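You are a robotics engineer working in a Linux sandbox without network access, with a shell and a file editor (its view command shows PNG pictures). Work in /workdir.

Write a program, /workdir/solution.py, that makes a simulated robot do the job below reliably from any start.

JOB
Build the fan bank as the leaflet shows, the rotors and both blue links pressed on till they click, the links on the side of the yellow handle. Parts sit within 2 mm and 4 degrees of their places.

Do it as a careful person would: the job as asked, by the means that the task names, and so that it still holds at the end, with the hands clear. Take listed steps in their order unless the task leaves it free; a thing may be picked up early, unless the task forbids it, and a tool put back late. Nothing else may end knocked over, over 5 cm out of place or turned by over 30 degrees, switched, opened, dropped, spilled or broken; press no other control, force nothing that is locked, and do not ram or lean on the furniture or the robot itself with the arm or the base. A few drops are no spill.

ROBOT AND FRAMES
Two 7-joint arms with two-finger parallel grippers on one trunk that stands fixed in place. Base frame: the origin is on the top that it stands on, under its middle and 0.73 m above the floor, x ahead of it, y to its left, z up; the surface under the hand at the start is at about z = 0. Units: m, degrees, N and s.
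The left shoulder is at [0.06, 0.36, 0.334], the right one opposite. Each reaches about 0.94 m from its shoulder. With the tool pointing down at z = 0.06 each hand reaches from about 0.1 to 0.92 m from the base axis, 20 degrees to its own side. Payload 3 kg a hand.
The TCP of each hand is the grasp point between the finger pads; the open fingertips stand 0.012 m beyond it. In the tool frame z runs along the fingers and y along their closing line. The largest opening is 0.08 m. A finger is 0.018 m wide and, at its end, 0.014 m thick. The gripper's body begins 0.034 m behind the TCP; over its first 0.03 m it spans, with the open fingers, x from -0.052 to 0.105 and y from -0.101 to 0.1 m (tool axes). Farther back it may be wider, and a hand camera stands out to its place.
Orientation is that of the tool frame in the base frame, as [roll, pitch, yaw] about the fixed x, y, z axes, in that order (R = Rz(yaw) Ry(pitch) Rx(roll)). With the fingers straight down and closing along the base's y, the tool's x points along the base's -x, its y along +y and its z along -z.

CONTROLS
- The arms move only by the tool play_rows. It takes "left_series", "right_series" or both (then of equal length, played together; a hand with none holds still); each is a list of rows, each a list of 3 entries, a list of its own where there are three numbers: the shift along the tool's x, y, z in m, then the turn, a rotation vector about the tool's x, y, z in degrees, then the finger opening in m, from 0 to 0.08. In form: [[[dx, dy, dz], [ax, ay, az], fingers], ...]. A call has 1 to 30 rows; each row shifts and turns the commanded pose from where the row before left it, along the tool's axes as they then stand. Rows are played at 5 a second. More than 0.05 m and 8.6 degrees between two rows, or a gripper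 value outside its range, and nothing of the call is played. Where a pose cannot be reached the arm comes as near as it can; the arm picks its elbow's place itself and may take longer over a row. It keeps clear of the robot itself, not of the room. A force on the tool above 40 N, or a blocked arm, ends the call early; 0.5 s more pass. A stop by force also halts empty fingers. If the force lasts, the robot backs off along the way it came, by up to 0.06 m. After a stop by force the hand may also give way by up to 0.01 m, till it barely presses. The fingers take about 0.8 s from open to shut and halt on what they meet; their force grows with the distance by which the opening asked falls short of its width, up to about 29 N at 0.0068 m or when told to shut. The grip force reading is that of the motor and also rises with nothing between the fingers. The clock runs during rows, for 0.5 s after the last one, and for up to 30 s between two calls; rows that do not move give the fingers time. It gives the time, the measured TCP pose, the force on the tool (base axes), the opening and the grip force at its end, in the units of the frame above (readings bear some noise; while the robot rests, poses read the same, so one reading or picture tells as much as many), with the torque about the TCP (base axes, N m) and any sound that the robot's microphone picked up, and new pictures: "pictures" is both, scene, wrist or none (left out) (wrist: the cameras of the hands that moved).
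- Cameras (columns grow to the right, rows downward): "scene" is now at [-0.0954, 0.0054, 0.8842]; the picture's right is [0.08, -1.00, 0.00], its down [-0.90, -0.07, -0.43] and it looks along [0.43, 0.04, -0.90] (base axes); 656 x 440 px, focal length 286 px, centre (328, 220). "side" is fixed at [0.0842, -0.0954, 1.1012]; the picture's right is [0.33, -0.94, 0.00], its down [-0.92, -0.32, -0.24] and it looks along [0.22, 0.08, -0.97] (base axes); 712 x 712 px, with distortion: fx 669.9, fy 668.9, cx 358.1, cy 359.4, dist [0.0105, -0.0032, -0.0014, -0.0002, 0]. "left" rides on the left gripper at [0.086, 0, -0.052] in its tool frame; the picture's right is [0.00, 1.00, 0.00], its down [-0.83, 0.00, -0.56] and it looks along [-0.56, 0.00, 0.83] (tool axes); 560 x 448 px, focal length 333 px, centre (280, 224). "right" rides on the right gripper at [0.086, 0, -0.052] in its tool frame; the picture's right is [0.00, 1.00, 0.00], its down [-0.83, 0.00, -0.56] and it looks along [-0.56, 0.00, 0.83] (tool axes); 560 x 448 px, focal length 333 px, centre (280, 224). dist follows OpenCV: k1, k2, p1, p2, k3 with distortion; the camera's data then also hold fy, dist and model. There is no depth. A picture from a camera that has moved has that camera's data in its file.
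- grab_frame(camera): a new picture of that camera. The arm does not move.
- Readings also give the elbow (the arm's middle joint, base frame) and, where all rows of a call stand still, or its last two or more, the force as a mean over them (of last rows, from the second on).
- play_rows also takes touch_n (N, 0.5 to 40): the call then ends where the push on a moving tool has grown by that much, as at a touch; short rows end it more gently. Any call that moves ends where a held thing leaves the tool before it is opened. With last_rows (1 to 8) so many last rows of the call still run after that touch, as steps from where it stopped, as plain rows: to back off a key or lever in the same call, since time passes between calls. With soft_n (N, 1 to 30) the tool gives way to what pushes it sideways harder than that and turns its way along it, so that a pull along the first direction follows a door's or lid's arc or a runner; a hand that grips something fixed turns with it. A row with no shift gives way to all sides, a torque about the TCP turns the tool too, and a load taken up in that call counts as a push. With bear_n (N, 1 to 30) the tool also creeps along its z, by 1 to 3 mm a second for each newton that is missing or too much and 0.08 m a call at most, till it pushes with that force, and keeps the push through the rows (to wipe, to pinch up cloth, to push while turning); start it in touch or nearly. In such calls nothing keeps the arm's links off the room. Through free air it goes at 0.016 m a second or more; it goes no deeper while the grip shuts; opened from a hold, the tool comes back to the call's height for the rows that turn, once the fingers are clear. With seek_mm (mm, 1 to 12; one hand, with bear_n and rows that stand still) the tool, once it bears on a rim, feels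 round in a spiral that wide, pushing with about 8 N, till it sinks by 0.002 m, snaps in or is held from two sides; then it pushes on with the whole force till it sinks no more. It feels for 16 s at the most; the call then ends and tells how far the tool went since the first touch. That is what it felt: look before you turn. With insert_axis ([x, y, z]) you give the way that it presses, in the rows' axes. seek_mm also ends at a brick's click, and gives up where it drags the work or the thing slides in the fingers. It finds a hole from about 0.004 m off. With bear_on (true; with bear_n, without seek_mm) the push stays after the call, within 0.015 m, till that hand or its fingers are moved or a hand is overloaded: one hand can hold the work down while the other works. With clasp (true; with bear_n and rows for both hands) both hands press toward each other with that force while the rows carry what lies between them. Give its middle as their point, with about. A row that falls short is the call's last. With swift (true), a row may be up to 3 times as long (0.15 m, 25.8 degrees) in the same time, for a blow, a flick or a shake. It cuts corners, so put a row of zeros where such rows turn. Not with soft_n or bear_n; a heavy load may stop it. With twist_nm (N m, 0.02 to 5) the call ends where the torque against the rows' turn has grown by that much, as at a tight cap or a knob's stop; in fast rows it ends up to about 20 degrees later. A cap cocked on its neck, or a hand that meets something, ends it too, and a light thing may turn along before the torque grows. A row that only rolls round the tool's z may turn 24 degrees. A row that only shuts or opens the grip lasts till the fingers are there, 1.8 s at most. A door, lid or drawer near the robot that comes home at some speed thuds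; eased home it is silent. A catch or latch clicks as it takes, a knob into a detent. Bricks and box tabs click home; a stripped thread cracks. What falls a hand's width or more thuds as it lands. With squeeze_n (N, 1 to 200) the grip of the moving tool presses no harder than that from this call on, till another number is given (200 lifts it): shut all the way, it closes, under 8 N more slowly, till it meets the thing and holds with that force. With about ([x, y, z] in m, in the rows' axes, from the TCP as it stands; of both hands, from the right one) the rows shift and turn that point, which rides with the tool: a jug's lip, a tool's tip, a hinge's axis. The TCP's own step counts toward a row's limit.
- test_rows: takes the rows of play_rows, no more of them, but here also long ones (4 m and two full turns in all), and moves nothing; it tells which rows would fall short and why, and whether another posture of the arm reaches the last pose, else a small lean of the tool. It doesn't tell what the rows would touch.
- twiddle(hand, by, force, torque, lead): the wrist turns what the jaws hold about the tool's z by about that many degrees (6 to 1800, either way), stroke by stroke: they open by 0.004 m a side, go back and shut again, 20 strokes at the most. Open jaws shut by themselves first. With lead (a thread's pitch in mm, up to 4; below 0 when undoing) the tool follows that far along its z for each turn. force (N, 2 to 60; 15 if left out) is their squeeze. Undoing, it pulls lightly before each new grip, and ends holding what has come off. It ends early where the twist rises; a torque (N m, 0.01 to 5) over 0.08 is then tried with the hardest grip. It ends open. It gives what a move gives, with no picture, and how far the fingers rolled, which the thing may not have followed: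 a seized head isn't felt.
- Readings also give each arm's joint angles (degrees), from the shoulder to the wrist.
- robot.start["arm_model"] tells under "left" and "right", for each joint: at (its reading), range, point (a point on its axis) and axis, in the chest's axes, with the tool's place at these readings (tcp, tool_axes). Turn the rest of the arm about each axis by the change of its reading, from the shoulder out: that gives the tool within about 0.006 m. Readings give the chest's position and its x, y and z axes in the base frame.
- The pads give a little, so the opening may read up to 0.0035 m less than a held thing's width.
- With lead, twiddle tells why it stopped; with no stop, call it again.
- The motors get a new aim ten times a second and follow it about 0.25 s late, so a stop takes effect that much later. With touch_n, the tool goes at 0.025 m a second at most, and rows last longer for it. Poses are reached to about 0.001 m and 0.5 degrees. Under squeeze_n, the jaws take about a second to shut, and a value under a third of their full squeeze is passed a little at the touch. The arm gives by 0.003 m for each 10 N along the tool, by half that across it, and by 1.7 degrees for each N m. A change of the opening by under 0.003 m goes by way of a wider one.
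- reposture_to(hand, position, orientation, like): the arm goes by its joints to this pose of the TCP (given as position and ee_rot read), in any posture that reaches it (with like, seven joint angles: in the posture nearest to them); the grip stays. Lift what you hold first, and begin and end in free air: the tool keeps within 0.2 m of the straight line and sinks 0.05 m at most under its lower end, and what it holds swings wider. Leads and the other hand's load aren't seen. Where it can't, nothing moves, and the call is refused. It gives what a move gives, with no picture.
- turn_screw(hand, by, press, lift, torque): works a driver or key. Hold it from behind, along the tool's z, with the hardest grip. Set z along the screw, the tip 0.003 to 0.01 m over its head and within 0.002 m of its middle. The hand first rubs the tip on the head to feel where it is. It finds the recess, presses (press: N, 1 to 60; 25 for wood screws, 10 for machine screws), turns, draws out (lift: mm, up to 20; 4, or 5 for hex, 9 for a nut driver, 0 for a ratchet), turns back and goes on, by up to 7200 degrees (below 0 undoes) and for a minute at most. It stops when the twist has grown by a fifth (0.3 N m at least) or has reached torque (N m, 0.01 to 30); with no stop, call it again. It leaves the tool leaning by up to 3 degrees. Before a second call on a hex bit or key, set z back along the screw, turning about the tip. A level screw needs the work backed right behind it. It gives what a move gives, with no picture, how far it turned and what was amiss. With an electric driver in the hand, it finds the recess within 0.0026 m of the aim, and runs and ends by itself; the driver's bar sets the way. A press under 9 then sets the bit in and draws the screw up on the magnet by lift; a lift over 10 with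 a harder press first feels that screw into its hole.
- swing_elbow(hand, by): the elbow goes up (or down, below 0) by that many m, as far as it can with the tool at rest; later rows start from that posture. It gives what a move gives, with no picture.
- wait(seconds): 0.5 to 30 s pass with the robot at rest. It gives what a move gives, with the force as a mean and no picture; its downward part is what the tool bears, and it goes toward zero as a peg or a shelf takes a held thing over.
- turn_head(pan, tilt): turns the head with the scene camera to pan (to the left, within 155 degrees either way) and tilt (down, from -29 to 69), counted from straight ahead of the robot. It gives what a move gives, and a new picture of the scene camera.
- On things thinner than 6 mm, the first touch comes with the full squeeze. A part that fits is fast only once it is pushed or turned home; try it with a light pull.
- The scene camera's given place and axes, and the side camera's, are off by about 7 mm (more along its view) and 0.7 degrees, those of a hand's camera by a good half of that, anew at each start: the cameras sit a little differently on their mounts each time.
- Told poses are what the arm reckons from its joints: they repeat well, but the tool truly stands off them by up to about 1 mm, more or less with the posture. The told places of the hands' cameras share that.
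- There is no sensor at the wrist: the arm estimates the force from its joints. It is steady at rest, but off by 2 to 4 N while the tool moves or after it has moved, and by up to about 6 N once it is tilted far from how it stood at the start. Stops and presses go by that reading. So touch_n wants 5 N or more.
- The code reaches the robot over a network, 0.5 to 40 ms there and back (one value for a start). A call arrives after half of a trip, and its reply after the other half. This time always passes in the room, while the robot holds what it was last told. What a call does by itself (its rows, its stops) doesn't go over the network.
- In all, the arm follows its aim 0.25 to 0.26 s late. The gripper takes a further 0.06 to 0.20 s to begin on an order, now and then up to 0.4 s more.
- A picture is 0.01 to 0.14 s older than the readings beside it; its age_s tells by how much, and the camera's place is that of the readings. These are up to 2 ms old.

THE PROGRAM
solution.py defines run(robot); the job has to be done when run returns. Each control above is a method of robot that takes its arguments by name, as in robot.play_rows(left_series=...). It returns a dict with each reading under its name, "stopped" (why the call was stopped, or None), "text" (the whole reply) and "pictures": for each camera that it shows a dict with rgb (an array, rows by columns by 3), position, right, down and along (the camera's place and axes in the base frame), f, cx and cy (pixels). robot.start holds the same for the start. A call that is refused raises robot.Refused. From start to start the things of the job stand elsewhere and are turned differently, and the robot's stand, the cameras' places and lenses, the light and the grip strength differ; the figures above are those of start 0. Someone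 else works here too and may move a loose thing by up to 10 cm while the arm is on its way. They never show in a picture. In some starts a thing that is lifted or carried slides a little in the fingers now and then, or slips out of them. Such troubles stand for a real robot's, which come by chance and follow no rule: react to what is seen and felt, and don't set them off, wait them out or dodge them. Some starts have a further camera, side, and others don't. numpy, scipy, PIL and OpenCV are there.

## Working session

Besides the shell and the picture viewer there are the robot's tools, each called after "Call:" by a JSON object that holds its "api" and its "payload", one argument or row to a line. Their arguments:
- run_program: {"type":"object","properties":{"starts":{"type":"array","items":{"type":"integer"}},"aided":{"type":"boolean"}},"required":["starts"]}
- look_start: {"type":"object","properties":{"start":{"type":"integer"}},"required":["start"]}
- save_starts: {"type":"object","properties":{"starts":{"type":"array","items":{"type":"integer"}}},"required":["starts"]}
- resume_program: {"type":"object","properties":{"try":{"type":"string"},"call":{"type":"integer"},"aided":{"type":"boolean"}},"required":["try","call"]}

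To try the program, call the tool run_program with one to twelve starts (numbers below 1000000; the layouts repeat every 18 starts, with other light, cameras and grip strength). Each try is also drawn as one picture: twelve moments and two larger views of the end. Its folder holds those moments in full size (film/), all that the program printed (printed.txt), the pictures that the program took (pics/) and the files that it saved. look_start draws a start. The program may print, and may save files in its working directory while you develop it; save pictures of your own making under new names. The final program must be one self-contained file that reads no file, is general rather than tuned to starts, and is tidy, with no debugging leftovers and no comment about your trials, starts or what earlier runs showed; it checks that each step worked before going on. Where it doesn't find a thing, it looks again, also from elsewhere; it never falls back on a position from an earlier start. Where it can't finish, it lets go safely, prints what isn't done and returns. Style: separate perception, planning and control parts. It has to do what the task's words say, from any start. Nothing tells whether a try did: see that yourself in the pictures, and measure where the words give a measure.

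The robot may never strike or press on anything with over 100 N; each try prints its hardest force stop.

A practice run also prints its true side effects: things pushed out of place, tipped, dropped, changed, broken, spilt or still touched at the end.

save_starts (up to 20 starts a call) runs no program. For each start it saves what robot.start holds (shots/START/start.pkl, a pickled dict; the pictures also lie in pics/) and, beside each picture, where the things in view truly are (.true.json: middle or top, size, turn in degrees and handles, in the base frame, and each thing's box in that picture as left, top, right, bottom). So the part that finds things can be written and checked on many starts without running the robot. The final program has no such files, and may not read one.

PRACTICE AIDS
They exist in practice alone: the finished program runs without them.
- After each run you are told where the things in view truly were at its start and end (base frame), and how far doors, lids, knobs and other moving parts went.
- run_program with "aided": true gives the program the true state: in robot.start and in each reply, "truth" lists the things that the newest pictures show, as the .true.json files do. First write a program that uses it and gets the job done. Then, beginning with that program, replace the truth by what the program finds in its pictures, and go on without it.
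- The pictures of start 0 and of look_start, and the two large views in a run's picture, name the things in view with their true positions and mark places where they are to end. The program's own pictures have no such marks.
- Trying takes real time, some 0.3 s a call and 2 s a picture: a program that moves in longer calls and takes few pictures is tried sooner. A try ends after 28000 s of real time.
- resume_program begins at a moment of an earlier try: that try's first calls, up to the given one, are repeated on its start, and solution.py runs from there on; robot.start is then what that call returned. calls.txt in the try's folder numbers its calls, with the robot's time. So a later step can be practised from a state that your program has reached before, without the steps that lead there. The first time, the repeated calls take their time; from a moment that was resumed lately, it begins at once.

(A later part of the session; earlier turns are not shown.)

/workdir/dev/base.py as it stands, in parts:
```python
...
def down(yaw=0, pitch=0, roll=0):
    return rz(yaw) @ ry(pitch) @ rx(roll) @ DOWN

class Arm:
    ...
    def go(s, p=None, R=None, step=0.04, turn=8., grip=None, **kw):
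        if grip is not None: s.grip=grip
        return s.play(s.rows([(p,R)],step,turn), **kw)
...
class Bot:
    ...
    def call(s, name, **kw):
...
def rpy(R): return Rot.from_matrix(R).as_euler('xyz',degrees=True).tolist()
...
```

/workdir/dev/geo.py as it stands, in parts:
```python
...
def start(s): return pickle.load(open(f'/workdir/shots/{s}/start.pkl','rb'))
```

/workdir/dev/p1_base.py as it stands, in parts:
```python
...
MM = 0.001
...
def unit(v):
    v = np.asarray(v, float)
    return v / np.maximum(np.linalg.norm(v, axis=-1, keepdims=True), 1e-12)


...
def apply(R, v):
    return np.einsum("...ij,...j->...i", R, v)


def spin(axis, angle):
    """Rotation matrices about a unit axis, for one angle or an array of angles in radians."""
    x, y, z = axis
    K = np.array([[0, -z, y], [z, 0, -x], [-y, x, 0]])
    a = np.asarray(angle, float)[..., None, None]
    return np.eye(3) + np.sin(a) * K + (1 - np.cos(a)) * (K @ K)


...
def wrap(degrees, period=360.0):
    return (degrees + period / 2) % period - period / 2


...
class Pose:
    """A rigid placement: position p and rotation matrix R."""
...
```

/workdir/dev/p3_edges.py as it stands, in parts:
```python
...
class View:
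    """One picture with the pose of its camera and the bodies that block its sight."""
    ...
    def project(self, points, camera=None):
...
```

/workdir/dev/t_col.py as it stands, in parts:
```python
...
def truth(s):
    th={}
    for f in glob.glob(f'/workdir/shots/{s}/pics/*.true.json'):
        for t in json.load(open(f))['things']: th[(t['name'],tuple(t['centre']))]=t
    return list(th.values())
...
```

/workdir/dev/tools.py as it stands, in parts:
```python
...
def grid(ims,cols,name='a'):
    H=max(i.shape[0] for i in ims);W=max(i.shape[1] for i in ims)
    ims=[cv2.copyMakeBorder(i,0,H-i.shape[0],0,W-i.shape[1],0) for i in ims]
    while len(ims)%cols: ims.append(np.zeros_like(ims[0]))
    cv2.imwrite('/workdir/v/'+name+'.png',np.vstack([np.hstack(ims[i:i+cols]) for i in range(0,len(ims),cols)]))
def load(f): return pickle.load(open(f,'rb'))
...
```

View /workdir/runs/006_start0/film.png

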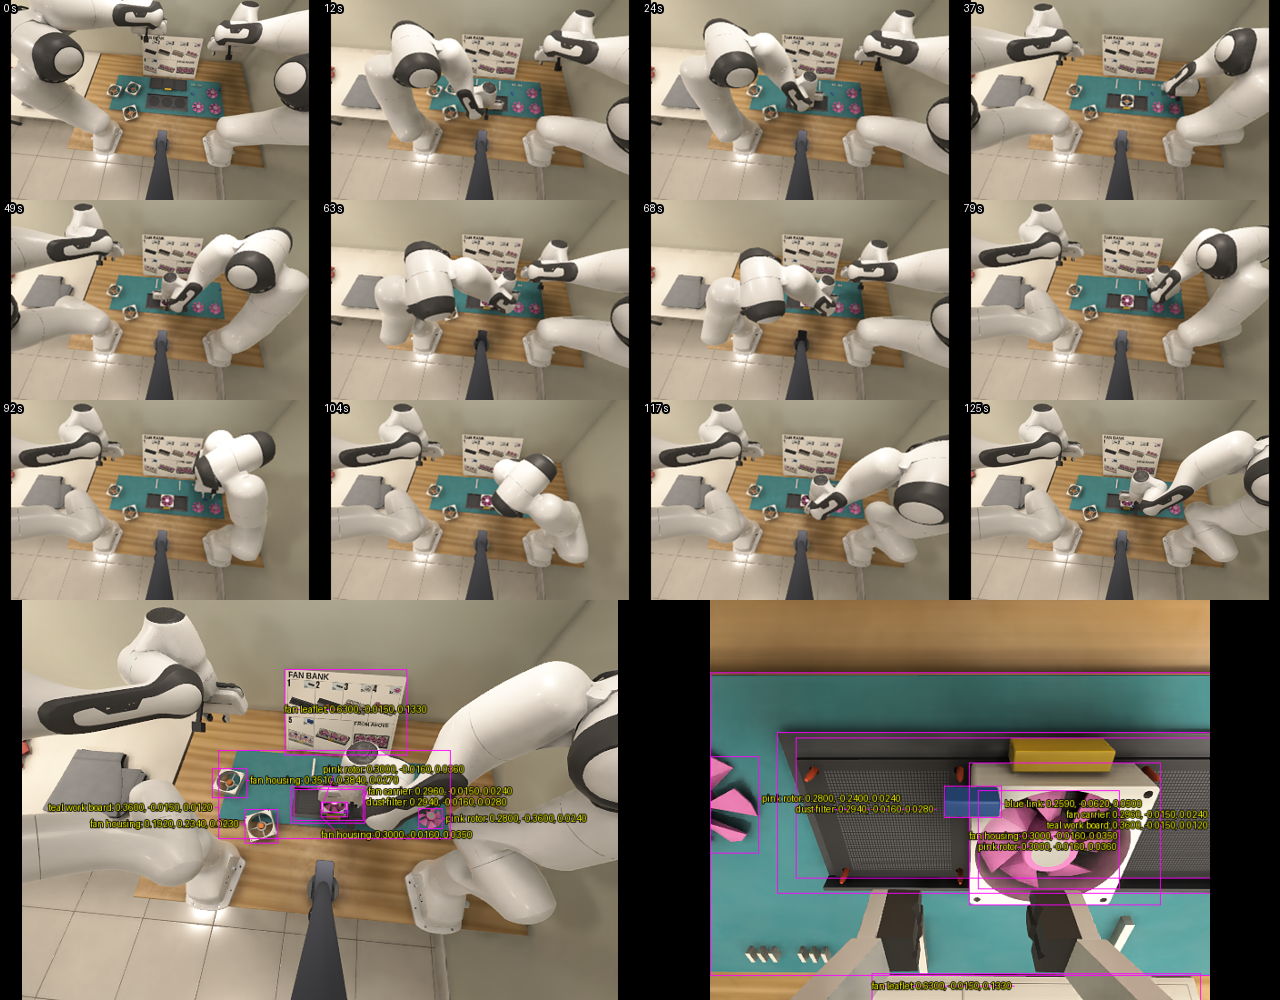

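```bash
cd /workdir
cat > dev/t_lay.py <<'EOF'
__name__='x'
exec(open('/workdir/dev/t_col.py').read())
d=load('/workdir/shots/0/start.pkl')
for s in ('left','right'):
    m=d['arm_model'][s]; print(s); 
    for k in m: print(k,np.array(m[k]))
for s in range(18):
    T=truth(s); B=np.array([t for t in T if 'board' in t['name']][0]['centre']); L=[t for t in T if 'leaflet' in t['name']][0]
    d=load(f'/workdir/shots/{s}/start.pkl')
    print(s,'board',B[:2],'leaf',L['centre'][:2],'chest',d['chest position'],'L',d['left_position'],'R',d['right_position'])
    for nm,by in (('housing',0.36),('rotor',-0.36),('link',-0.36)):
        print('    ',nm,' | '.join('(%.3f %.3f %.3f) r%.2f y%d t%d'%(*t['centre'],np.hypot(t['centre'][0]-0.06,t['centre'][1]-by),t['yaw'],t['tilt']) for t in T if nm in t['name']))
EOF
python dev/t_lay.py
```

```text
left
at [ 18.93   0.83   6.07 116.02  -0.11  63.16  25.06]
range [[-164.  164.]
 [ -99.   99.]
 [-164.  164.]
 [   6.  174.]
 [-164.  164.]
 [ -33.  179.]
 [-209.  119.]]
point [[0.06  0.36  0.   ]
 [0.06  0.36  0.   ]
 [0.064 0.358 0.316]
 [0.139 0.324 0.315]
 [0.483 0.163 0.215]
 [0.483 0.163 0.215]
 [0.563 0.126 0.108]]
axis [[ 0.     0.    -1.   ]
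 [ 0.324  0.946  0.   ]
 [-0.014  0.005 -1.   ]
 [ 0.423  0.906 -0.002]
 [-0.808  0.378  0.452]
 [ 0.423  0.906  0.   ]
 [-0.    -0.     1.   ]]
slides [False False False False False False False]
tcp [0.563 0.126 0.008]
tool_axes [[-1. -0. -0.]
 [-0.  1.  0.]
 [ 0.  0. -1.]]
right
at [  1.33  -8.4    3.09 135.79   0.57  52.59   4.02]
range [[-164.  164.]
 [ -99.   99.]
 [-164.  164.]
 [   6.  174.]
 [-164.  164.]
 [ -33.  179.]
 [-209.  119.]]
point [[ 0.06  -0.36   0.   ]
 [ 0.06  -0.36   0.   ]
 [ 0.014 -0.361  0.313]
 [ 0.095 -0.355  0.325]
 [ 0.45  -0.329  0.157]
 [ 0.45  -0.329  0.157]
 [ 0.537 -0.323  0.05 ]]
axis [[ 0.     0.     1.   ]
 [-0.023  1.     0.   ]
 [-0.146 -0.003  0.989]
 [-0.076  0.997 -0.008]
 [ 0.792  0.056 -0.607]
 [-0.07   0.998  0.   ]
 [ 0.     0.    -1.   ]]
slides [False False False False False False False]
tcp [ 0.537 -0.323 -0.05 ]
tool_axes [[-1. -0. -0.]
 [-0.  1.  0.]
 [ 0.  0. -1.]]
0 board [ 0.36  -0.015] leaf [0.63, -0.015] chest [0.0001, -0.0001, 0.334] L [0.5629, 0.1257, 0.3419] R [0.5373, -0.3226, 0.2838]
     housing (0.192 0.234 0.023) r0.18 y23 t11 | (0.351 0.384 0.027) r0.29 y-101 t0 | (0.383 0.248 0.027) r0.34 y-21 t0
     rotor (0.280 -0.240 0.024) r0.25 y-90 t0 | (0.280 -0.360 0.024) r0.22 y-90 t0 | (0.405 -0.350 0.024) r0.35 y-90 t0
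     link (0.442 -0.420 0.019) r0.39 y162 t90 | (0.390 -0.203 0.019) r0.37 y-150 t90
1 board [ 0.31  -0.165] leaf [0.58, -0.165] chest [-0.0001, -0.0, 0.334] L [0.6064, -0.1079, 0.2545] R [0.3787, -0.5549, 0.3191]
     housing (0.177 0.103 0.027) r0.28 y101 t0 | (0.168 0.246 0.027) r0.16 y-33 t14 | (0.412 0.190 0.027) r0.39 y59 t0
     rotor (0.230 -0.390 0.024) r0.17 y-90 t0 | (0.230 -0.510 0.024) r0.23 y-90 t0 | (0.355 -0.500 0.024) r0.33 y-90 t0
     link (0.143 -0.190 0.010) r0.19 y138 t0 | (0.448 -0.376 0.019) r0.39 y77 t90
2 board [ 0.31  -0.065] leaf [0.58, -0.065] chest [-0.0002, 0.0, 0.3339] L [0.5576, 0.05, 0.3115] R [0.4068, -0.3996, 0.3039]
     housing (0.162 0.172 0.027) r0.21 y130 t0 | (0.280 0.366 0.023) r0.22 y43 t10 | (0.387 0.178 0.027) r0.37 y95 t0
     rotor (0.230 -0.290 0.024) r0.18 y-90 t0 | (0.230 -0.410 0.024) r0.18 y-90 t0 | (0.355 -0.400 0.024) r0.30 y-90 t0
     link (0.207 -0.502 0.010) r0.20 y93 t0 | (0.364 -0.242 0.019) r0.33 y50 t90
3 board [ 0.36  -0.015] leaf [0.63, -0.015] chest [-0.0001, 0.0003, 0.334] L [0.5182, 0.0428, 0.3359] R [0.4967, -0.4193, 0.309]
     housing (0.285 0.213 0.027) r0.27 y-90 t0 | (0.314 0.430 0.020) r0.26 y-90 t10 | (0.476 0.279 0.027) r0.42 y-164 t0
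     rotor (0.280 -0.240 0.024) r0.25 y-90 t0 | (0.280 -0.360 0.024) r0.22 y-90 t0 | (0.405 -0.350 0.024) r0.35 y-90 t0
     link (0.504 -0.264 0.019) r0.45 y-65 t90 | (0.492 -0.307 0.019) r0.44 y94 t90
4 board [ 0.36  -0.115] leaf [0.63, -0.115] chest [-0.0, 0.0001, 0.334] L [0.5556, -0.0708, 0.3169] R [0.3918, -0.4759, 0.2733]
     housing (0.248 0.121 0.027) r0.30 y-166 t0 | (0.253 0.244 0.027) r0.23 y175 t0 | (0.451 0.161 0.027) r0.44 y-11 t0
     rotor (0.280 -0.340 0.024) r0.22 y-90 t0 | (0.280 -0.460 0.024) r0.24 y-90 t0 | (0.405 -0.450 0.024) r0.36 y-90 t0
     link (0.500 -0.299 0.019) r0.44 y-117 t90 | (0.360 -0.337 0.019) r0.30 y11 t90
5 board [ 0.36  -0.115] leaf [0.63, -0.115] chest [-0.0001, 0.0001, 0.334] L [0.5518, -0.0943, 0.2745] R [0.3581, -0.4678, 0.3225]
     housing (0.319 0.104 0.027) r0.36 y12 t0 | (0.213 0.259 0.027) r0.18 y116 t0 | (0.378 0.228 0.027) r0.34 y-103 t0
     rotor (0.280 -0.340 0.024) r0.22 y-90 t0 | (0.280 -0.460 0.024) r0.24 y-90 t0 | (0.405 -0.450 0.024) r0.36 y-90 t0
     link (0.413 -0.293 0.019) r0.36 y-144 t90 | (0.505 -0.425 0.019) r0.45 y-147 t90
6 board [ 0.36  -0.115] leaf [0.626, -0.104] chest [0.0, -0.0, 0.3339] L [0.5895, -0.0643, 0.2529] R [0.4498, -0.5041, 0.2568]
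     housing (0.187 0.109 0.022) r0.28 y8 t11 | (0.197 0.241 0.024) r0.18 y-100 t13 | (0.335 0.127 0.027) r0.36 y89 t0
     rotor (0.280 -0.340 0.024) r0.22 y-90 t0 | (0.280 -0.460 0.024) r0.24 y-90 t0 | (0.405 -0.450 0.024) r0.36 y-90 t0
     link (0.214 -0.168 0.019) r0.25 y74 t90 | (0.345 -0.538 0.005) r0.34 y0 t90
7 board [0.36  0.035] leaf [0.63, 0.035] chest [-0.0, 0.0001, 0.3341] L [0.5436, 0.109, 0.2893] R [0.5758, -0.3212, 0.2765]
     housing (0.285 0.263 0.027) r0.25 y-90 t0 | (0.306 0.469 0.022) r0.27 y85 t11 | (0.471 0.334 0.027) r0.41 y-167 t0
     rotor (0.280 -0.190 0.024) r0.28 y-90 t0 | (0.280 -0.310 0.024) r0.23 y-90 t0 | (0.405 -0.300 0.024) r0.35 y-90 t0
     link (0.411 -0.155 0.019) r0.41 y-117 t90 | (0.477 -0.278 0.019) r0.42 y150 t90
8 board [0.36  0.035] leaf [0.631, 0.026] chest [-0.0001, -0.0001, 0.3341] L [0.6289, 0.1872, 0.2984] R [0.4769, -0.3215, 0.2574]
     housing (0.285 0.263 0.027) r0.25 y-90 t0 | (0.308 0.388 0.027) r0.25 y-176 t0 | (0.501 0.331 0.027) r0.44 y-10 t0
     rotor (0.280 -0.190 0.024) r0.28 y-90 t0 | (0.280 -0.310 0.024) r0.23 y-90 t0 | (0.405 -0.300 0.024) r0.35 y-90 t0
     link (0.184 -0.163 0.005) r0.23 y54 t90 | (0.512 -0.316 0.019) r0.45 y-115 t90
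9 board [ 0.36  -0.015] leaf [0.63, -0.015] chest [0.0002, -0.0001, 0.3343] L [0.5179, 0.0232, 0.3387] R [0.4792, -0.4541, 0.3242]
     housing (0.218 0.211 0.027) r0.22 y-108 t0 | (0.265 0.352 0.027) r0.21 y77 t0 | (0.425 0.296 0.027) r0.37 y-117 t0
     rotor (0.280 -0.240 0.024) r0.25 y-90 t0 | (0.280 -0.360 0.024) r0.22 y-90 t0 | (0.405 -0.350 0.024) r0.35 y-90 t0
     link (0.475 -0.305 0.019) r0.42 y-2 t90 | (0.495 -0.386 0.019) r0.44 y159 t90
10 board [ 0.31  -0.065] leaf [0.58, -0.065] chest [-0.0001, -0.0003, 0.334] L [0.628, -0.02, 0.3489] R [0.3903, -0.3559, 0.3404]
     housing (0.235 0.163 0.027) r0.26 y-90 t0 | (0.313 0.319 0.027) r0.26 y107 t0 | (0.382 0.178 0.027) r0.37 y25 t0
     rotor (0.230 -0.290 0.024) r0.18 y-90 t0 | (0.230 -0.410 0.024) r0.18 y-90 t0 | (0.355 -0.400 0.024) r0.30 y-90 t0
     link (0.327 -0.318 0.019) r0.27 y-156 t90 | (0.478 -0.368 0.010) r0.42 y-58 t0
11 board [ 0.36  -0.015] leaf [0.63, -0.015] chest [0.0, -0.0, 0.334] L [0.5481, 0.0927, 0.3188] R [0.5027, -0.4444, 0.266]
     housing (0.229 0.234 0.027) r0.21 y-45 t0 | (0.313 0.382 0.027) r0.25 y-50 t0 | (0.465 0.350 0.027) r0.41 y33 t0
     rotor (0.280 -0.240 0.024) r0.25 y-90 t0 | (0.280 -0.360 0.024) r0.22 y-90 t0 | (0.405 -0.350 0.024) r0.35 y-90 t0
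     link (0.192 -0.049 0.010) r0.34 y-30 t0 | (0.426 -0.270 0.019) r0.38 y-149 t90
12 board [0.36  0.085] leaf [0.633, 0.034] chest [-0.0001, -0.0001, 0.334] L [0.5737, 0.149, 0.2494] R [0.5628, -0.2633, 0.2831]
     housing (0.285 0.313 0.027) r0.23 y-90 t0 | (0.258 0.458 0.027) r0.22 y30 t0 | (0.451 0.334 0.027) r0.39 y86 t0
     rotor (0.280 -0.140 0.024) r0.31 y-90 t0 | (0.280 -0.260 0.024) r0.24 y-90 t0 | (0.405 -0.250 0.024) r0.36 y-90 t0
     link (0.426 -0.085 0.019) r0.46 y102 t90 | (0.293 -0.340 0.010) r0.23 y12 t0
13 board [0.36  0.085] leaf [0.628, 0.067] chest [-0.0001, -0.0, 0.334] L [0.461, 0.2473, 0.3457] R [0.6277, -0.2957, 0.2545]
     housing (0.285 0.313 0.027) r0.23 y-90 t0 | (0.298 0.479 0.027) r0.27 y22 t0 | (0.445 0.342 0.027) r0.39 y-13 t0
     rotor (0.280 -0.140 0.024) r0.31 y-90 t0 | (0.280 -0.260 0.024) r0.24 y-90 t0 | (0.405 -0.250 0.024) r0.36 y-90 t0
     link (0.191 -0.016 0.010) r0.37 y-118 t0 | (0.192 -0.251 0.010) r0.17 y-106 t0
14 board [ 0.36  -0.115] leaf [0.628, -0.09] chest [0.0, 0.0, 0.3339] L [0.5531, -0.0856, 0.3509] R [0.3609, -0.4874, 0.3316]
     housing (0.416 0.239 0.027) r0.38 y-151 t0 | (0.197 0.275 0.024) r0.16 y-143 t11 | (0.463 0.105 0.027) r0.48 y-176 t0
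     rotor (0.280 -0.340 0.024) r0.22 y-90 t0 | (0.280 -0.460 0.024) r0.24 y-90 t0 | (0.405 -0.450 0.024) r0.36 y-90 t0
     link (0.356 -0.369 0.019) r0.30 y-17 t90 | (0.496 -0.371 0.019) r0.44 y100 t90
15 board [ 0.36  -0.015] leaf [0.63, -0.015] chest [0.0001, 0.0001, 0.334] L [0.5674, 0.0659, 0.3134] R [0.4451, -0.3457, 0.326]
     housing (0.267 0.268 0.027) r0.23 y85 t0 | (0.245 0.390 0.027) r0.19 y169 t0 | (0.399 0.211 0.027) r0.37 y96 t0
     rotor (0.280 -0.240 0.024) r0.25 y-90 t0 | (0.280 -0.360 0.024) r0.22 y-90 t0 | (0.405 -0.350 0.024) r0.35 y-90 t0
     link (0.483 -0.328 0.019) r0.42 y66 t90 | (0.348 -0.230 0.019) r0.32 y12 t90
16 board [ 0.36  -0.015] leaf [0.63, -0.015] chest [0.0, -0.0, 0.3338] L [0.6463, 0.1826, 0.2554] R [0.4797, -0.3492, 0.2726]
     housing (0.287 0.238 0.027) r0.26 y71 t0 | (0.325 0.403 0.025) r0.27 y-105 t14 | (0.454 0.250 0.027) r0.41 y-12 t0
     rotor (0.280 -0.240 0.024) r0.25 y-90 t0 | (0.280 -0.360 0.024) r0.22 y-90 t0 | (0.405 -0.350 0.024) r0.35 y-90 t0
     link (0.527 -0.330 0.010) r0.47 y151 t0 | (0.503 -0.270 0.019) r0.45 y-38 t90
17 board [ 0.36  -0.115] leaf [0.626, -0.098] chest [0.0001, 0.0001, 0.334] L [0.5793, -0.0994, 0.3119] R [0.3646, -0.4461, 0.3175]
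     housing (0.285 0.113 0.027) r0.33 y-90 t0 | (0.206 0.284 0.026) r0.16 y103 t15 | (0.458 0.209 0.027) r0.43 y-85 t0
     rotor (0.280 -0.340 0.024) r0.22 y-90 t0 | (0.280 -0.460 0.024) r0.24 y-90 t0 | (0.405 -0.450 0.024) r0.36 y-90 t0
     link (0.405 -0.281 0.019) r0.35 y-4 t90 | (0.406 -0.349 0.019) r0.35 y-137 t90
```

```bash
cd /workdir && cat > dev/p5_arm.py <<'EOF'
# ======================================================================================
# Planning: the arm's kinematics and shape
# ======================================================================================

def angle_about(axis, u, v):
    """The angle about the axis that takes u to v."""
    return np.arctan2(dot(np.cross(u, v), axis), dot(u, v) - dot(u, axis) * dot(v, axis))


def angles_for_dot(axis, u, v, value):
    """Both angles by which u turns about the axis till its dot product with v is value (nan if none)."""
    along = dot(u, axis) * dot(v, axis)
    a, b = dot(u, v) - along, dot(np.cross(axis, u), v)
    with np.errstate(invalid="ignore", divide="ignore"):
        half = np.arccos((value - along) / np.hypot(a, b))
    return np.arctan2(b, a) + half, np.arctan2(b, a) - half


# Balls that cover each link: (joint at whose point it is measured, x, y, z, radius) in mm, with the arm
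# upright at zero readings, x ahead and y to the left.
LINK_BALLS = [
    [(1, 0, 0, -160, 66), (1, 0, -15, -100, 66), (1, 0, -25, 0, 66), (1, 0, -75, 0, 62)],
    [(1, 0, 25, 0, 66), (1, 0, 75, 0, 62), (1, 0, 25, 90, 66), (1, 0, 0, 160, 64)],
    [(2, 0, 0, -90, 64), (2, 40, 30, -45, 62), (3, 0, 60, 0, 60), (3, 0, 20, 0, 60)],
    [(3, 0, -20, 0, 60), (3, 0, -60, 0, 60), (3, -45, -30, 45, 62), (3, -82, 0, 95, 64)],
    [(4, 0, 0, -220, 64), (4, 0, 45, -170, 55), (4, 0, 80, -120, 45), (4, 0, 88, -65, 46), (4, 0, 75, 0, 58)],
    [(4, 0, 0, 0, 56), (4, 45, 0, 0, 56), (4, 88, 0, 35, 54), (4, 88, 0, -15, 54)],
    [(6, 0, 0, 30, 52)],
]


class Chain:
    """Forward and closed-form inverse kinematics of one arm, and the balls that cover it."""

    def __init__(self, model, chest):
        self.at, self.range = np.radians(model["at"]), np.radians(model["range"])
        self.point = chest(model["point"])
        self.axis = unit(np.array(model["axis"]) @ chest.R.T)
        self.tool = chest @ Pose(model["tcp"], np.array(model["tool_axes"]).T)
        upright = self.frames(np.zeros((1, 7)))
        self.tool = Pose(self.tool.p, Rotation.from_matrix(self.tool.R).as_matrix())
        joints = [R[0] @ p + t[0] for p, (R, t) in zip(self.point, upright)]
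        self.balls = [(np.array([joints[b[0]] + np.array(b[1:4]) * MM for b in link]) - t[0]) @ R[0]
                      for link, (R, t) in zip(LINK_BALLS, upright)]
        self.radii = np.array([b[4] for link in LINK_BALLS for b in link]) * MM
        self.link_of = np.array([k for k, link in enumerate(LINK_BALLS) for _ in link])

    def frames(self, q):
        """For each link, the rotations and shifts that take it from the model's posture to the postures q."""
        R, t, out = np.eye(3), np.zeros(3), []
        for k in range(7):
            step = spin(self.axis[k], q[:, k] - self.at[k])
            t = t + apply(R, self.point[k] - step @ self.point[k])
            R = R @ step
            out.append((R, t))
        return out

    def tool_of(self, frames):
        R, t = frames[-1]
        return R @ self.tool.p + t, R @ self.tool.R

    def balls_of(self, frames):
        return np.concatenate([b @ R.transpose(0, 2, 1) + t[:, None] for b, (R, t) in zip(self.balls, frames)], 1)

    def pose(self, q):
        p, R = self.tool_of(self.frames(q[None]))
        return Pose(p[0], R[0])

    def jacobian(self, frames):
        tcp, _ = self.tool_of(frames)
        axes = np.stack([R @ a for a, (R, _) in zip(self.axis, frames)], 1)
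        points = np.stack([R @ p + t for p, (R, t) in zip(self.point, frames)], 1)
        return np.concatenate([np.cross(axes, tcp[:, None] - points), axes], 2).transpose(0, 2, 1)

    def margins(self, q):
        """How far each joint is from its nearer end, in degrees."""
        return np.degrees(np.minimum(q - self.range[:, 0], self.range[:, 1] - q))

    def postures(self, pose, step=3.0):
        """The postures that reach the pose, for readings of the last joint that many degrees apart."""
        a, P = self.axis, self.point
        d7 = np.arange(*self.range[6], np.radians(step)) - self.at[6]
        G7 = pose.R @ self.tool.R.T
        G6 = G7 @ spin(a[6], -d7)
        wrist = pose.p + G7 @ (P[6] - self.tool.p) + G6 @ (P[5] - P[6]) - P[1]
        fore, upper = P[5] - P[3], P[1] - P[3]
        wrist_in_6 = apply(G6.transpose(0, 2, 1), wrist)
        found = []
        for d4 in angles_for_dot(a[3], fore, upper, (fore @ fore + upper @ upper - dot(wrist, wrist)) / 2):
            R4 = spin(a[3], d4)
            wrist_in_4 = apply(R4.transpose(0, 2, 1), R4 @ fore - upper)
            for d6 in angles_for_dot(a[5], wrist_in_6, a[4], wrist_in_4 @ a[4]):
                R6 = spin(a[5], d6)
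                d5 = angle_about(a[4], apply(R6, wrist_in_6), wrist_in_4)
                G3 = G6 @ (R4 @ spin(a[4], d5) @ R6).transpose(0, 2, 1)
                for d2 in angles_for_dot(a[1], a[2], a[0], G3 @ a[2] @ a[0]):
                    R2 = spin(a[1], d2)
                    d1 = angle_about(a[0], R2 @ a[2], G3 @ a[2])
                    R3 = (spin(a[0], d1) @ R2).transpose(0, 2, 1) @ G3
                    found.append(np.stack([d1, d2, angle_about(a[2], a[1], R3 @ a[1]), d4, d5, d6, d7], 1))
        middle = self.range.mean(1)
        q = wrap(np.concatenate(found) + self.at - middle, 2 * np.pi) + middle
        q = q[np.isfinite(q).all(1)]
        return q[self.margins(q).min(1) > 0]
EOF
cat > dev/t_balls.py <<'EOF'
for f in ('p1_base','p3_edges','p5_arm','tools'): exec(open(f'/workdir/dev/{f}.py').read())
ims=[]
for s,cam in ((0,'side'),(0,'scene'),(1,'side'),(12,'scene')):
    d=load(f'/workdir/shots/{s}/start.pkl'); v=View(d['pictures'][cam]); sc=1.0 if cam=='side' else 1.3
    im=cv2.resize(v.rgb[...,::-1],None,fx=sc,fy=sc)
    for side in ('left','right'):
        c=Chain(d['arm_model'][side],Pose(d['chest position'],np.array(d['chest axes']).T))
        if s==0 and cam=='side':
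            fr=c.frames(np.zeros((1,7))); print([ (R[0]@p+t[0]).round(3) for p,(R,t) in zip(c.point,fr)], c.pose(np.zeros(7)).p, c.pose(np.zeros(7)).R.round(2))
        B=c.balls_of(c.frames(np.radians([d[side+'_joint angles']])))[0]
        for b,r in zip(B,c.radii):
            e=unit(b-v.camera.p); u=unit(np.cross(e,X)); w=np.cross(e,u); a=np.linspace(0,6.283,40)[:,None]
            P=b+r*(np.cos(a)*u+np.sin(a)*w)
            if v.camera.inv()(P)[:,2].min()>0.03: cv2.polylines(im,[(v.project(P)*sc).astype(np.int32)],True,(0,0,255),1,cv2.LINE_AA)
    ims.append(im)
grid(ims,2)
EOF
python dev/t_balls.py
```

```text
[array([0.06 , 0.36 , 0.334]), array([0.06 , 0.36 , 0.334]), array([0.06, 0.36, 0.65]), array([0.143, 0.36 , 0.65 ]), array([0.06 , 0.36 , 1.034]), array([0.06 , 0.36 , 1.034]), array([-0.028,  0.36 ,  1.141])] [-0.028  0.36   1.241] [[ 1.  0. -0.]
 [-0.  1. -0.]
 [ 0.  0.  1.]]
[array([ 0.06 , -0.36 ,  0.334]), array([ 0.06 , -0.36 ,  0.334]), array([ 0.06, -0.36,  0.65]), array([ 0.143, -0.36 ,  0.65 ]), array([ 0.06 , -0.36 ,  1.034]), array([ 0.06 , -0.36 ,  1.034]), array([-0.028, -0.36 ,  1.141])] [-0.028 -0.36   1.241] [[ 1.  0.  0.]
 [-0.  1.  0.]
 [-0. -0.  1.]]
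```

View /workdir/v/a.png

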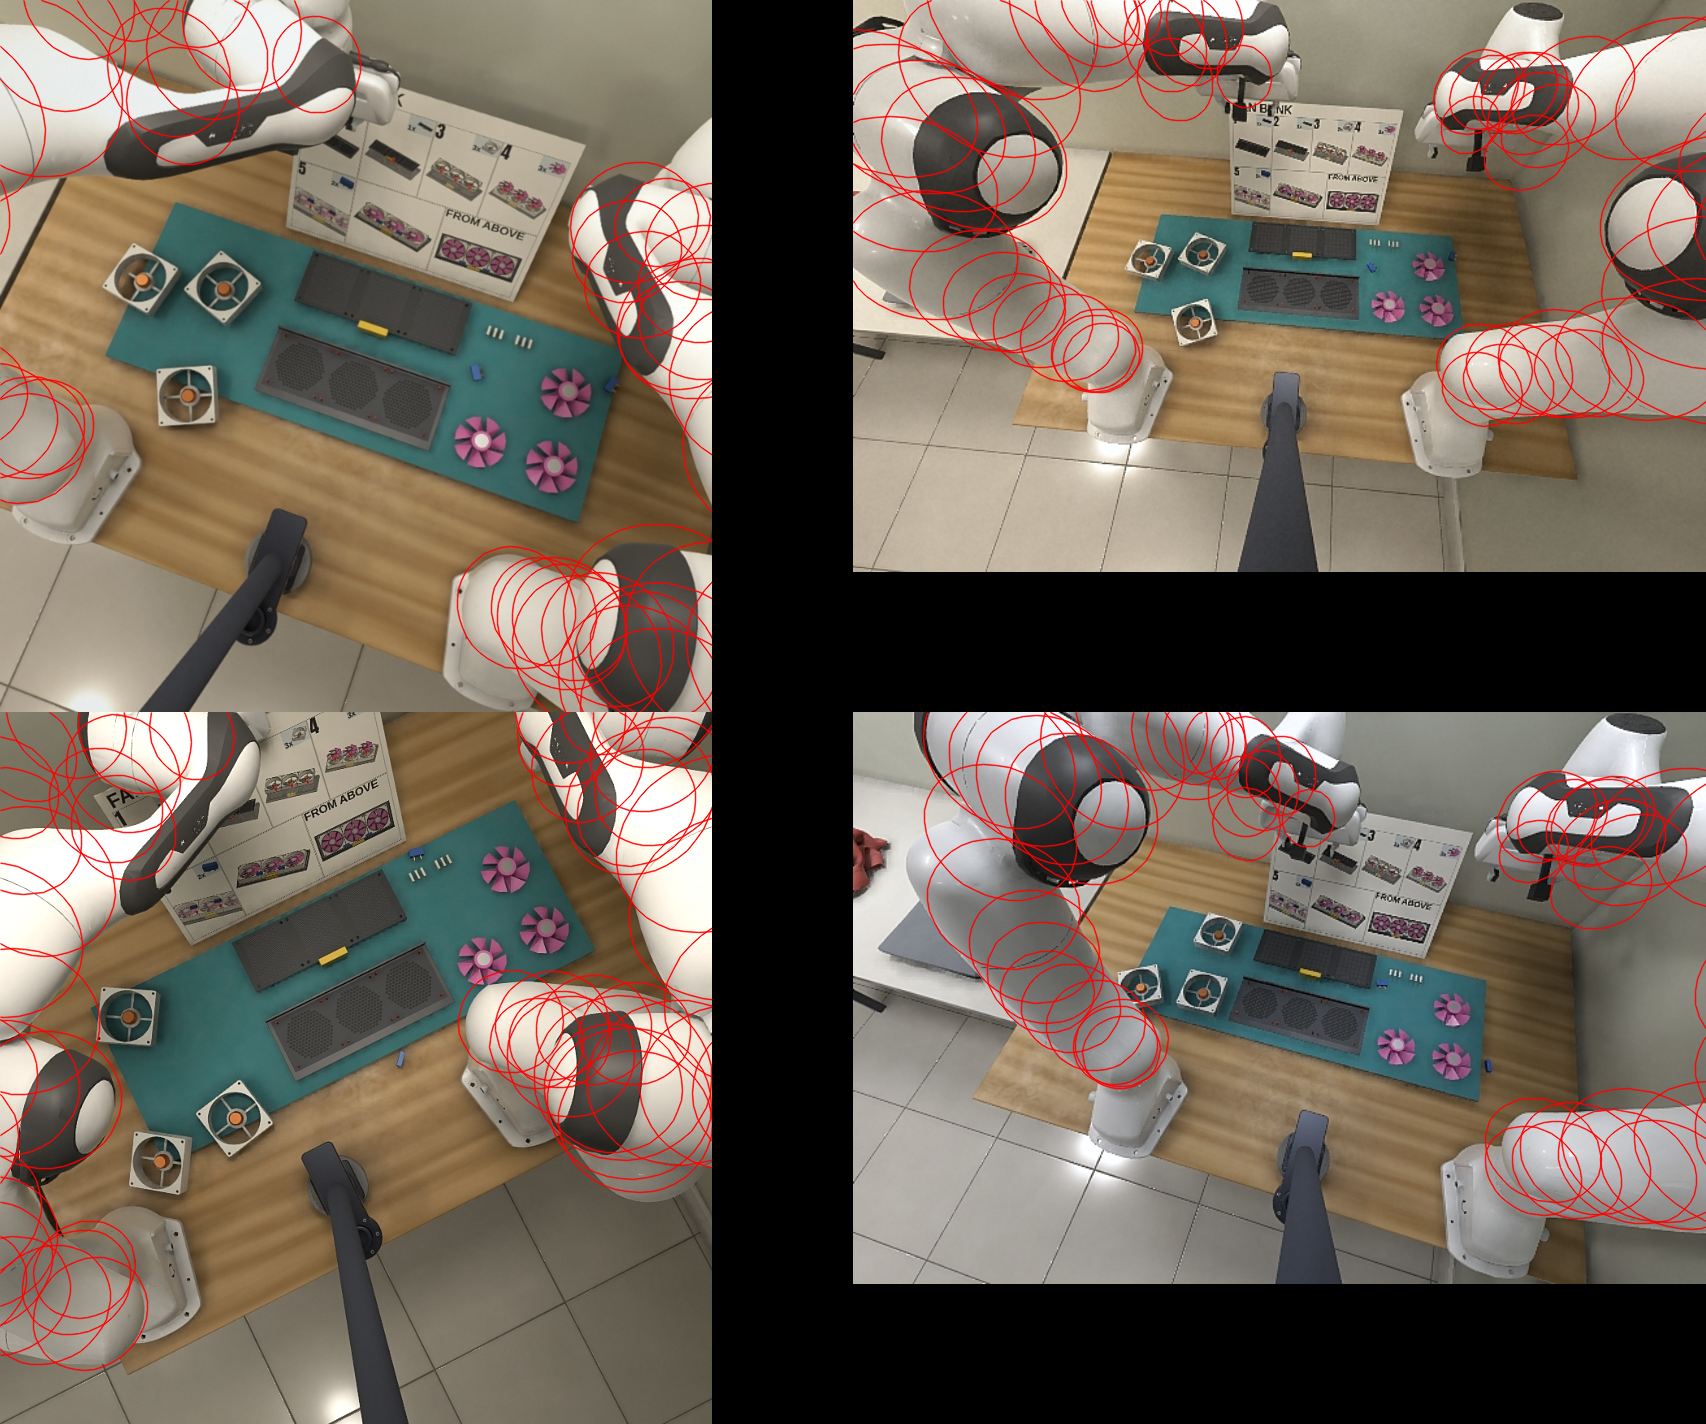

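```bash
cd /workdir && python - <<'EOF'
s=open('dev/p5_arm.py').read()
s=s.replace("[(4, 0, 0, 0, 56), (4, 45, 0, 0, 56), (4, 88, 0, 35, 54), (4, 88, 0, -15, 54)],\n    [(6, 0, 0, 30, 52)],","[(4, 0, 0, 0, 56), (4, -45, 0, 0, 56), (4, -88, 0, -40, 52), (4, -88, 0, 20, 54)],\n    [(6, 0, 0, -30, 54)],")
s=s.replace("        self.balls = [(np.array([joints[b[0]] + np.array(b[1:4]) * MM for b in link]) - t[0]) @ R[0]","        inward = np.array([1, -np.sign(joints[0][1]), 1]) * MM\n        self.balls = [(np.array([joints[b[0]] + inward * b[1:4] for b in link]) - t[0]) @ R[0]")
s=s.replace("x ahead and y to the left.","x ahead and y toward the other arm.")
open('dev/p5_arm.py','w').write(s)
EOF
cat > dev/e6.py <<'EOF'
def run(robot):
    b=Bot(robot,True); L,R=b.L,b.R
    d=robot.start; chest=Pose(d['chest position'],np.array(d['chest axes']).T)
    C={k:Chain(d['arm_model'][k],chest) for k in ('left','right')}
    def jump(arm,qd):
        q=np.radians(qd); P=C[arm.side].pose(q); q0=np.array(arm.q); t0=b.last['clock']
        try: r=b.call('reposture_to',hand=arm.side,position=P.p.tolist(),orientation=rpy(P.R),like=list(map(float,qd)))
        except robot.Refused as e: print('refused',e); return
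        print('jump',arm.side,'asked',np.round(qd,1),'miss',(np.array(arm.q)-qd).round(1),'dmax',np.abs(q0-qd).max().round(),'dt',round(b.last['clock']-t0,1),'perr',((arm.p-P.p)*1000).round(1),'model',((C[arm.side].pose(np.radians(arm.q)).p-arm.p)*1000).round(1))
    def pick(side,p,Rm,cost):
        q=np.degrees(C[side].postures(Pose(p,Rm))); return q[np.argmin(cost(q))]
    def shot(name,cam):
        r=b.call('grab_frame',camera=cam); pic=dict(r['pictures'][cam]); pic['ql']=L.q; pic['qr']=R.q
        for a in (L,R): pic[a.side]=(a.p,a.R)
        pickle.dump(pic,open(name+'.pkl','wb'))
    nat=lambda q:np.abs(q[:,2])+np.abs(q[:,4])
    jump(L,pick('left',[0.42,0.12,0.40],down(0,0),nat))
    jump(R,pick('right',[0.42,-0.12,0.40],down(90,-55),lambda q:np.abs(q-R.q).sum(1)))
    for i,yaw in enumerate((0,-45,-90,-180)):
        L.go(None,down(yaw+0.01)); shot('h%d'%i,'right')
    L.go(None,down(-90)); L.go(None,down(0))
    shot('s0','side'); shot('s1','scene')
    jump(L,pick('left',[0.42,0.4,0.40],down(0,0),nat))
    jump(R,pick('right',[0.35,-0.25,0.30],down(150,-20),lambda q:np.abs(q-R.q).sum(1))); shot('m0','right')
    jump(R,pick('right',[0.35,-0.25,0.50],down(150,-55),lambda q:np.abs(q-R.q).sum(1))); shot('m1','right')
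    jump(R,pick('right',[0.45,-0.40,0.40],down(0,0),nat))
    jump(L,pick('left',[0.30,0.25,0.30],down(-140,-20),lambda q:np.abs(q-L.q).sum(1))); shot('m2','left')
    jump(L,pick('left',[0.30,0.25,0.50],down(-140,-55),lambda q:np.abs(q-L.q).sum(1))); shot('m3','left')
    jump(L,pick('left',[0.42,0.4,0.40],down(0,0),nat))
    def track(side,q,dp,n=20):
        c=C[side]; q=np.radians(q)
        for i in range(n):
            J=c.jacobian(c.frames(q[None]))[0]; q=q+np.linalg.pinv(J)@np.r_[dp/n,0,0,0]
        return np.degrees(q)
    def updown(arm,h=0.06):
        for dz in (-h,0,h):
            q0=np.array(arm.q); p0=arm.p; arm.go(p0+[0,0,dz],None,step=0.015)
            print('   dz',dz,'q',q0,'->',(np.array(arm.q)-q0).round(1),'pinv',(track(arm.side,q0,arm.p-p0)-q0).round(1),'err',((arm.p-p0-[0,0,dz])*1000).round(1),arm.F)
    marg=lambda s:(lambda q:-np.minimum(C[s].margins(np.radians(q)).min(1),30)+0.02*np.abs(q[:,2])+0.02*np.abs(q[:,0]))
    for p,Rm,cost in (([0.45,0.3,0.14],down(),nat),([0.35,0.38,0.14],down(),nat),([0.28,0.36,0.14],down(0,25),nat),([0.30,0.30,0.14],down(0,15),nat),([0.45,0.3,0.2],down(),nat)):
        try: jump(L,pick('left',p,Rm,cost)); updown(L)
        except ValueError: print('no ik',p)
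    for p,Rm in (([0.35,0.38,0.14],down()),([0.30,0.36,0.14],down())):
        jump(L,pick('left',p,Rm,marg('left'))); updown(L); shot('s%d'%b.n,'side')
EOF
cat dev/p1_base.py dev/p5_arm.py dev/base.py dev/e6.py > solution.py
```

```text
(no output)
```

Call:
{"api": "run_program", "payload": {
  "starts": [0]
}}

```text
start 0: the program ran to its end; ended at 72 s after 55 calls; force stops 0; side effects: none; picture: runs/007_start0/film.png
truly, at the start (base frame, m): dust filter middle [0.446, -0.015, 0.032], turned -90.0 degrees; fan housing middle [0.192, 0.234, 0.023], turned 23.0 degrees; fan housing middle [0.351, 0.384, 0.027], turned -101.0 degrees; fan housing middle [0.383, 0.248, 0.027], turned -21.0 degrees; pink rotor middle [0.28, -0.24, 0.024], turned -90.0 degrees; pink rotor middle [0.28, -0.36, 0.024], turned -90.0 degrees; pink rotor middle [0.405, -0.35, 0.024], turned -90.0 degrees; blue link middle [0.442, -0.42, 0.019], turned 162.0 degrees; blue link middle [0.39, -0.203, 0.019], turned -150.0 degrees; fan leaflet middle [0.63, -0.015, 0.133], turned -90.0 degrees; teal work board middle [0.36, -0.015, 0.012], turned -90.0 degrees; fan carrier middle [0.296, -0.015, 0.024], turned -90.0 degrees
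truly, at the end (base frame, m): dust filter middle [0.446, -0.015, 0.032], turned -90.0 degrees; fan housing middle [0.192, 0.234, 0.023], turned 23.0 degrees; fan housing middle [0.351, 0.384, 0.027], turned -101.0 degrees; fan housing middle [0.383, 0.248, 0.027], turned -21.0 degrees; pink rotor middle [0.28, -0.24, 0.024], turned -90.0 degrees; pink rotor middle [0.28, -0.36, 0.024], turned -90.0 degrees; pink rotor middle [0.405, -0.35, 0.024], turned -90.0 degrees; blue link middle [0.442, -0.42, 0.019], turned 162.0 degrees; blue link middle [0.39, -0.203, 0.019], turned -150.0 degrees; fan carrier middle [0.296, -0.015, 0.024], turned -90.0 degrees; teal work board middle [0.36, -0.015, 0.012], turned -90.0 degrees
  10.    0.1   1.4   0.4 -11.3  -0.3] pinv [  0.1   9.9  -0.1   1.4   0.4 -11.3  -0.2] err [ 0.9 -0.2 -0.3] [-0.6  2.5  0.6]
[44 play_rows] left joints allow a turn about the tool's z of: [220.0, -110.0]
   dz 0 q [ 10.8  -3.4  -2.  157.   -0.7  26.7   9.4] -> [ 0.  -0.1  0.   0.   0.   0.   0. ] pinv [ 0.  -0.1  0.   0.  -0.   0.1  0. ] err [-0.1  0.   0.3] [-1.   1.7  1. ]
[45 play_rows] left joints allow a turn about the tool's z of: [260.0, -110.0]
   dz 0.06 q [ 10.8  -3.5  -2.  157.   -0.7  26.7   9.4] -> [-0.2 -9.9  0.2 -1.4 -0.3 11.3  0.2] pinv [ -0.1 -10.    0.1  -1.3  -0.3  11.4   0.2] err [-0.7  0.3  0.3] [-2.6  0.9 -2.2]
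refused it found no way there; nothing moved
[46 play_rows] left joints allow a turn about the tool's z of: [220.0, -110.0]
   dz -0.06 q [ 10.6 -13.4  -1.8 155.6  -1.   38.    9.6] -> [ -0.1  10.    0.    1.4   0.4 -11.3  -0.2] pinv [  0.1  10.   -0.1   1.5   0.3 -11.5  -0.2] err [ 0.4 -0.2 -0.8] [-0.6  1.4  1.6]
[47 play_rows] left joints allow a turn about the tool's z of: [220.0, -110.0]
   dz 0 q [ 10.5  -3.4  -1.8 157.   -0.6  26.7   9.4] -> [ 0.   0.   0.   0.  -0.1  0.   0. ] pinv [ 0.  -0.1  0.   0.  -0.   0.1  0. ] err [-0.1  0.   0.3] [-0.8  1.2  2.1]
[48 play_rows] left joints allow a turn about the tool's z of: [260.0, -110.0]
   dz 0.06 q [ 10.5  -3.4  -1.8 157.   -0.7  26.7   9.4] -> [ -0.2 -10.    0.2  -1.3  -0.2  11.2   0.2] pinv [ -0.1 -10.    0.1  -1.4  -0.3  11.4   0.2] err [-0.3  0.1  0.3] [ 0.4  0.3 -1.4]
[49 grab_frame] taken
jump left asked [  88.1   -9.6  -81.2  154.5  159.8  -28.5 -155. ] miss [ 2.2 -3.1 -0.   0.8 -6.3 -0.9  7.7] dmax 165.0 dt 4.4 perr [-0.1 -0.6 -0.3] model [-0.1  0.1 -0.3]
[51 play_rows] left joints allow a turn about the tool's z of: [110.0, -270.0]
   dz -0.06 q [  90.3  -12.7  -81.2  155.3  153.5  -29.4 -147.3] -> [ 38.3  -3.9 -34.5   3.  -20.2   8.8  24.1] pinv [ 40.6  -3.1 -37.    2.7 -18.2   9.3  21.8] err [-0.2  0.4  0.3] [-0.9  0.7 -0.2]
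[52 play_rows] left joints allow a turn about the tool's z of: [110.0, -270.0]
   dz 0 q [ 128.6  -16.6 -115.7  158.3  133.3  -20.6 -123.2] -> [ 0.3  0.2 -0.1  0.1 -0.2  0.   0.3] pinv [-0. -0.  0.  0. -0. -0. -0.] err [0.  0.1 0. ] [-2.1 -0.8 -0.7]
[53 play_rows] left joints allow a turn about the tool's z of: [70.0, -270.0]
   dz 0.06 q [ 128.9  -16.4 -115.8  158.4  133.1  -20.6 -122.9] -> [-38.1   1.9  35.   -2.7  17.   -9.5 -20.4] pinv [-38.2   2.   35.   -2.7  17.3  -9.6 -20.9] err [ 0.4  0.2 -0.3] [-0.3  0.8 -1.5]
[54 grab_frame] taken
```

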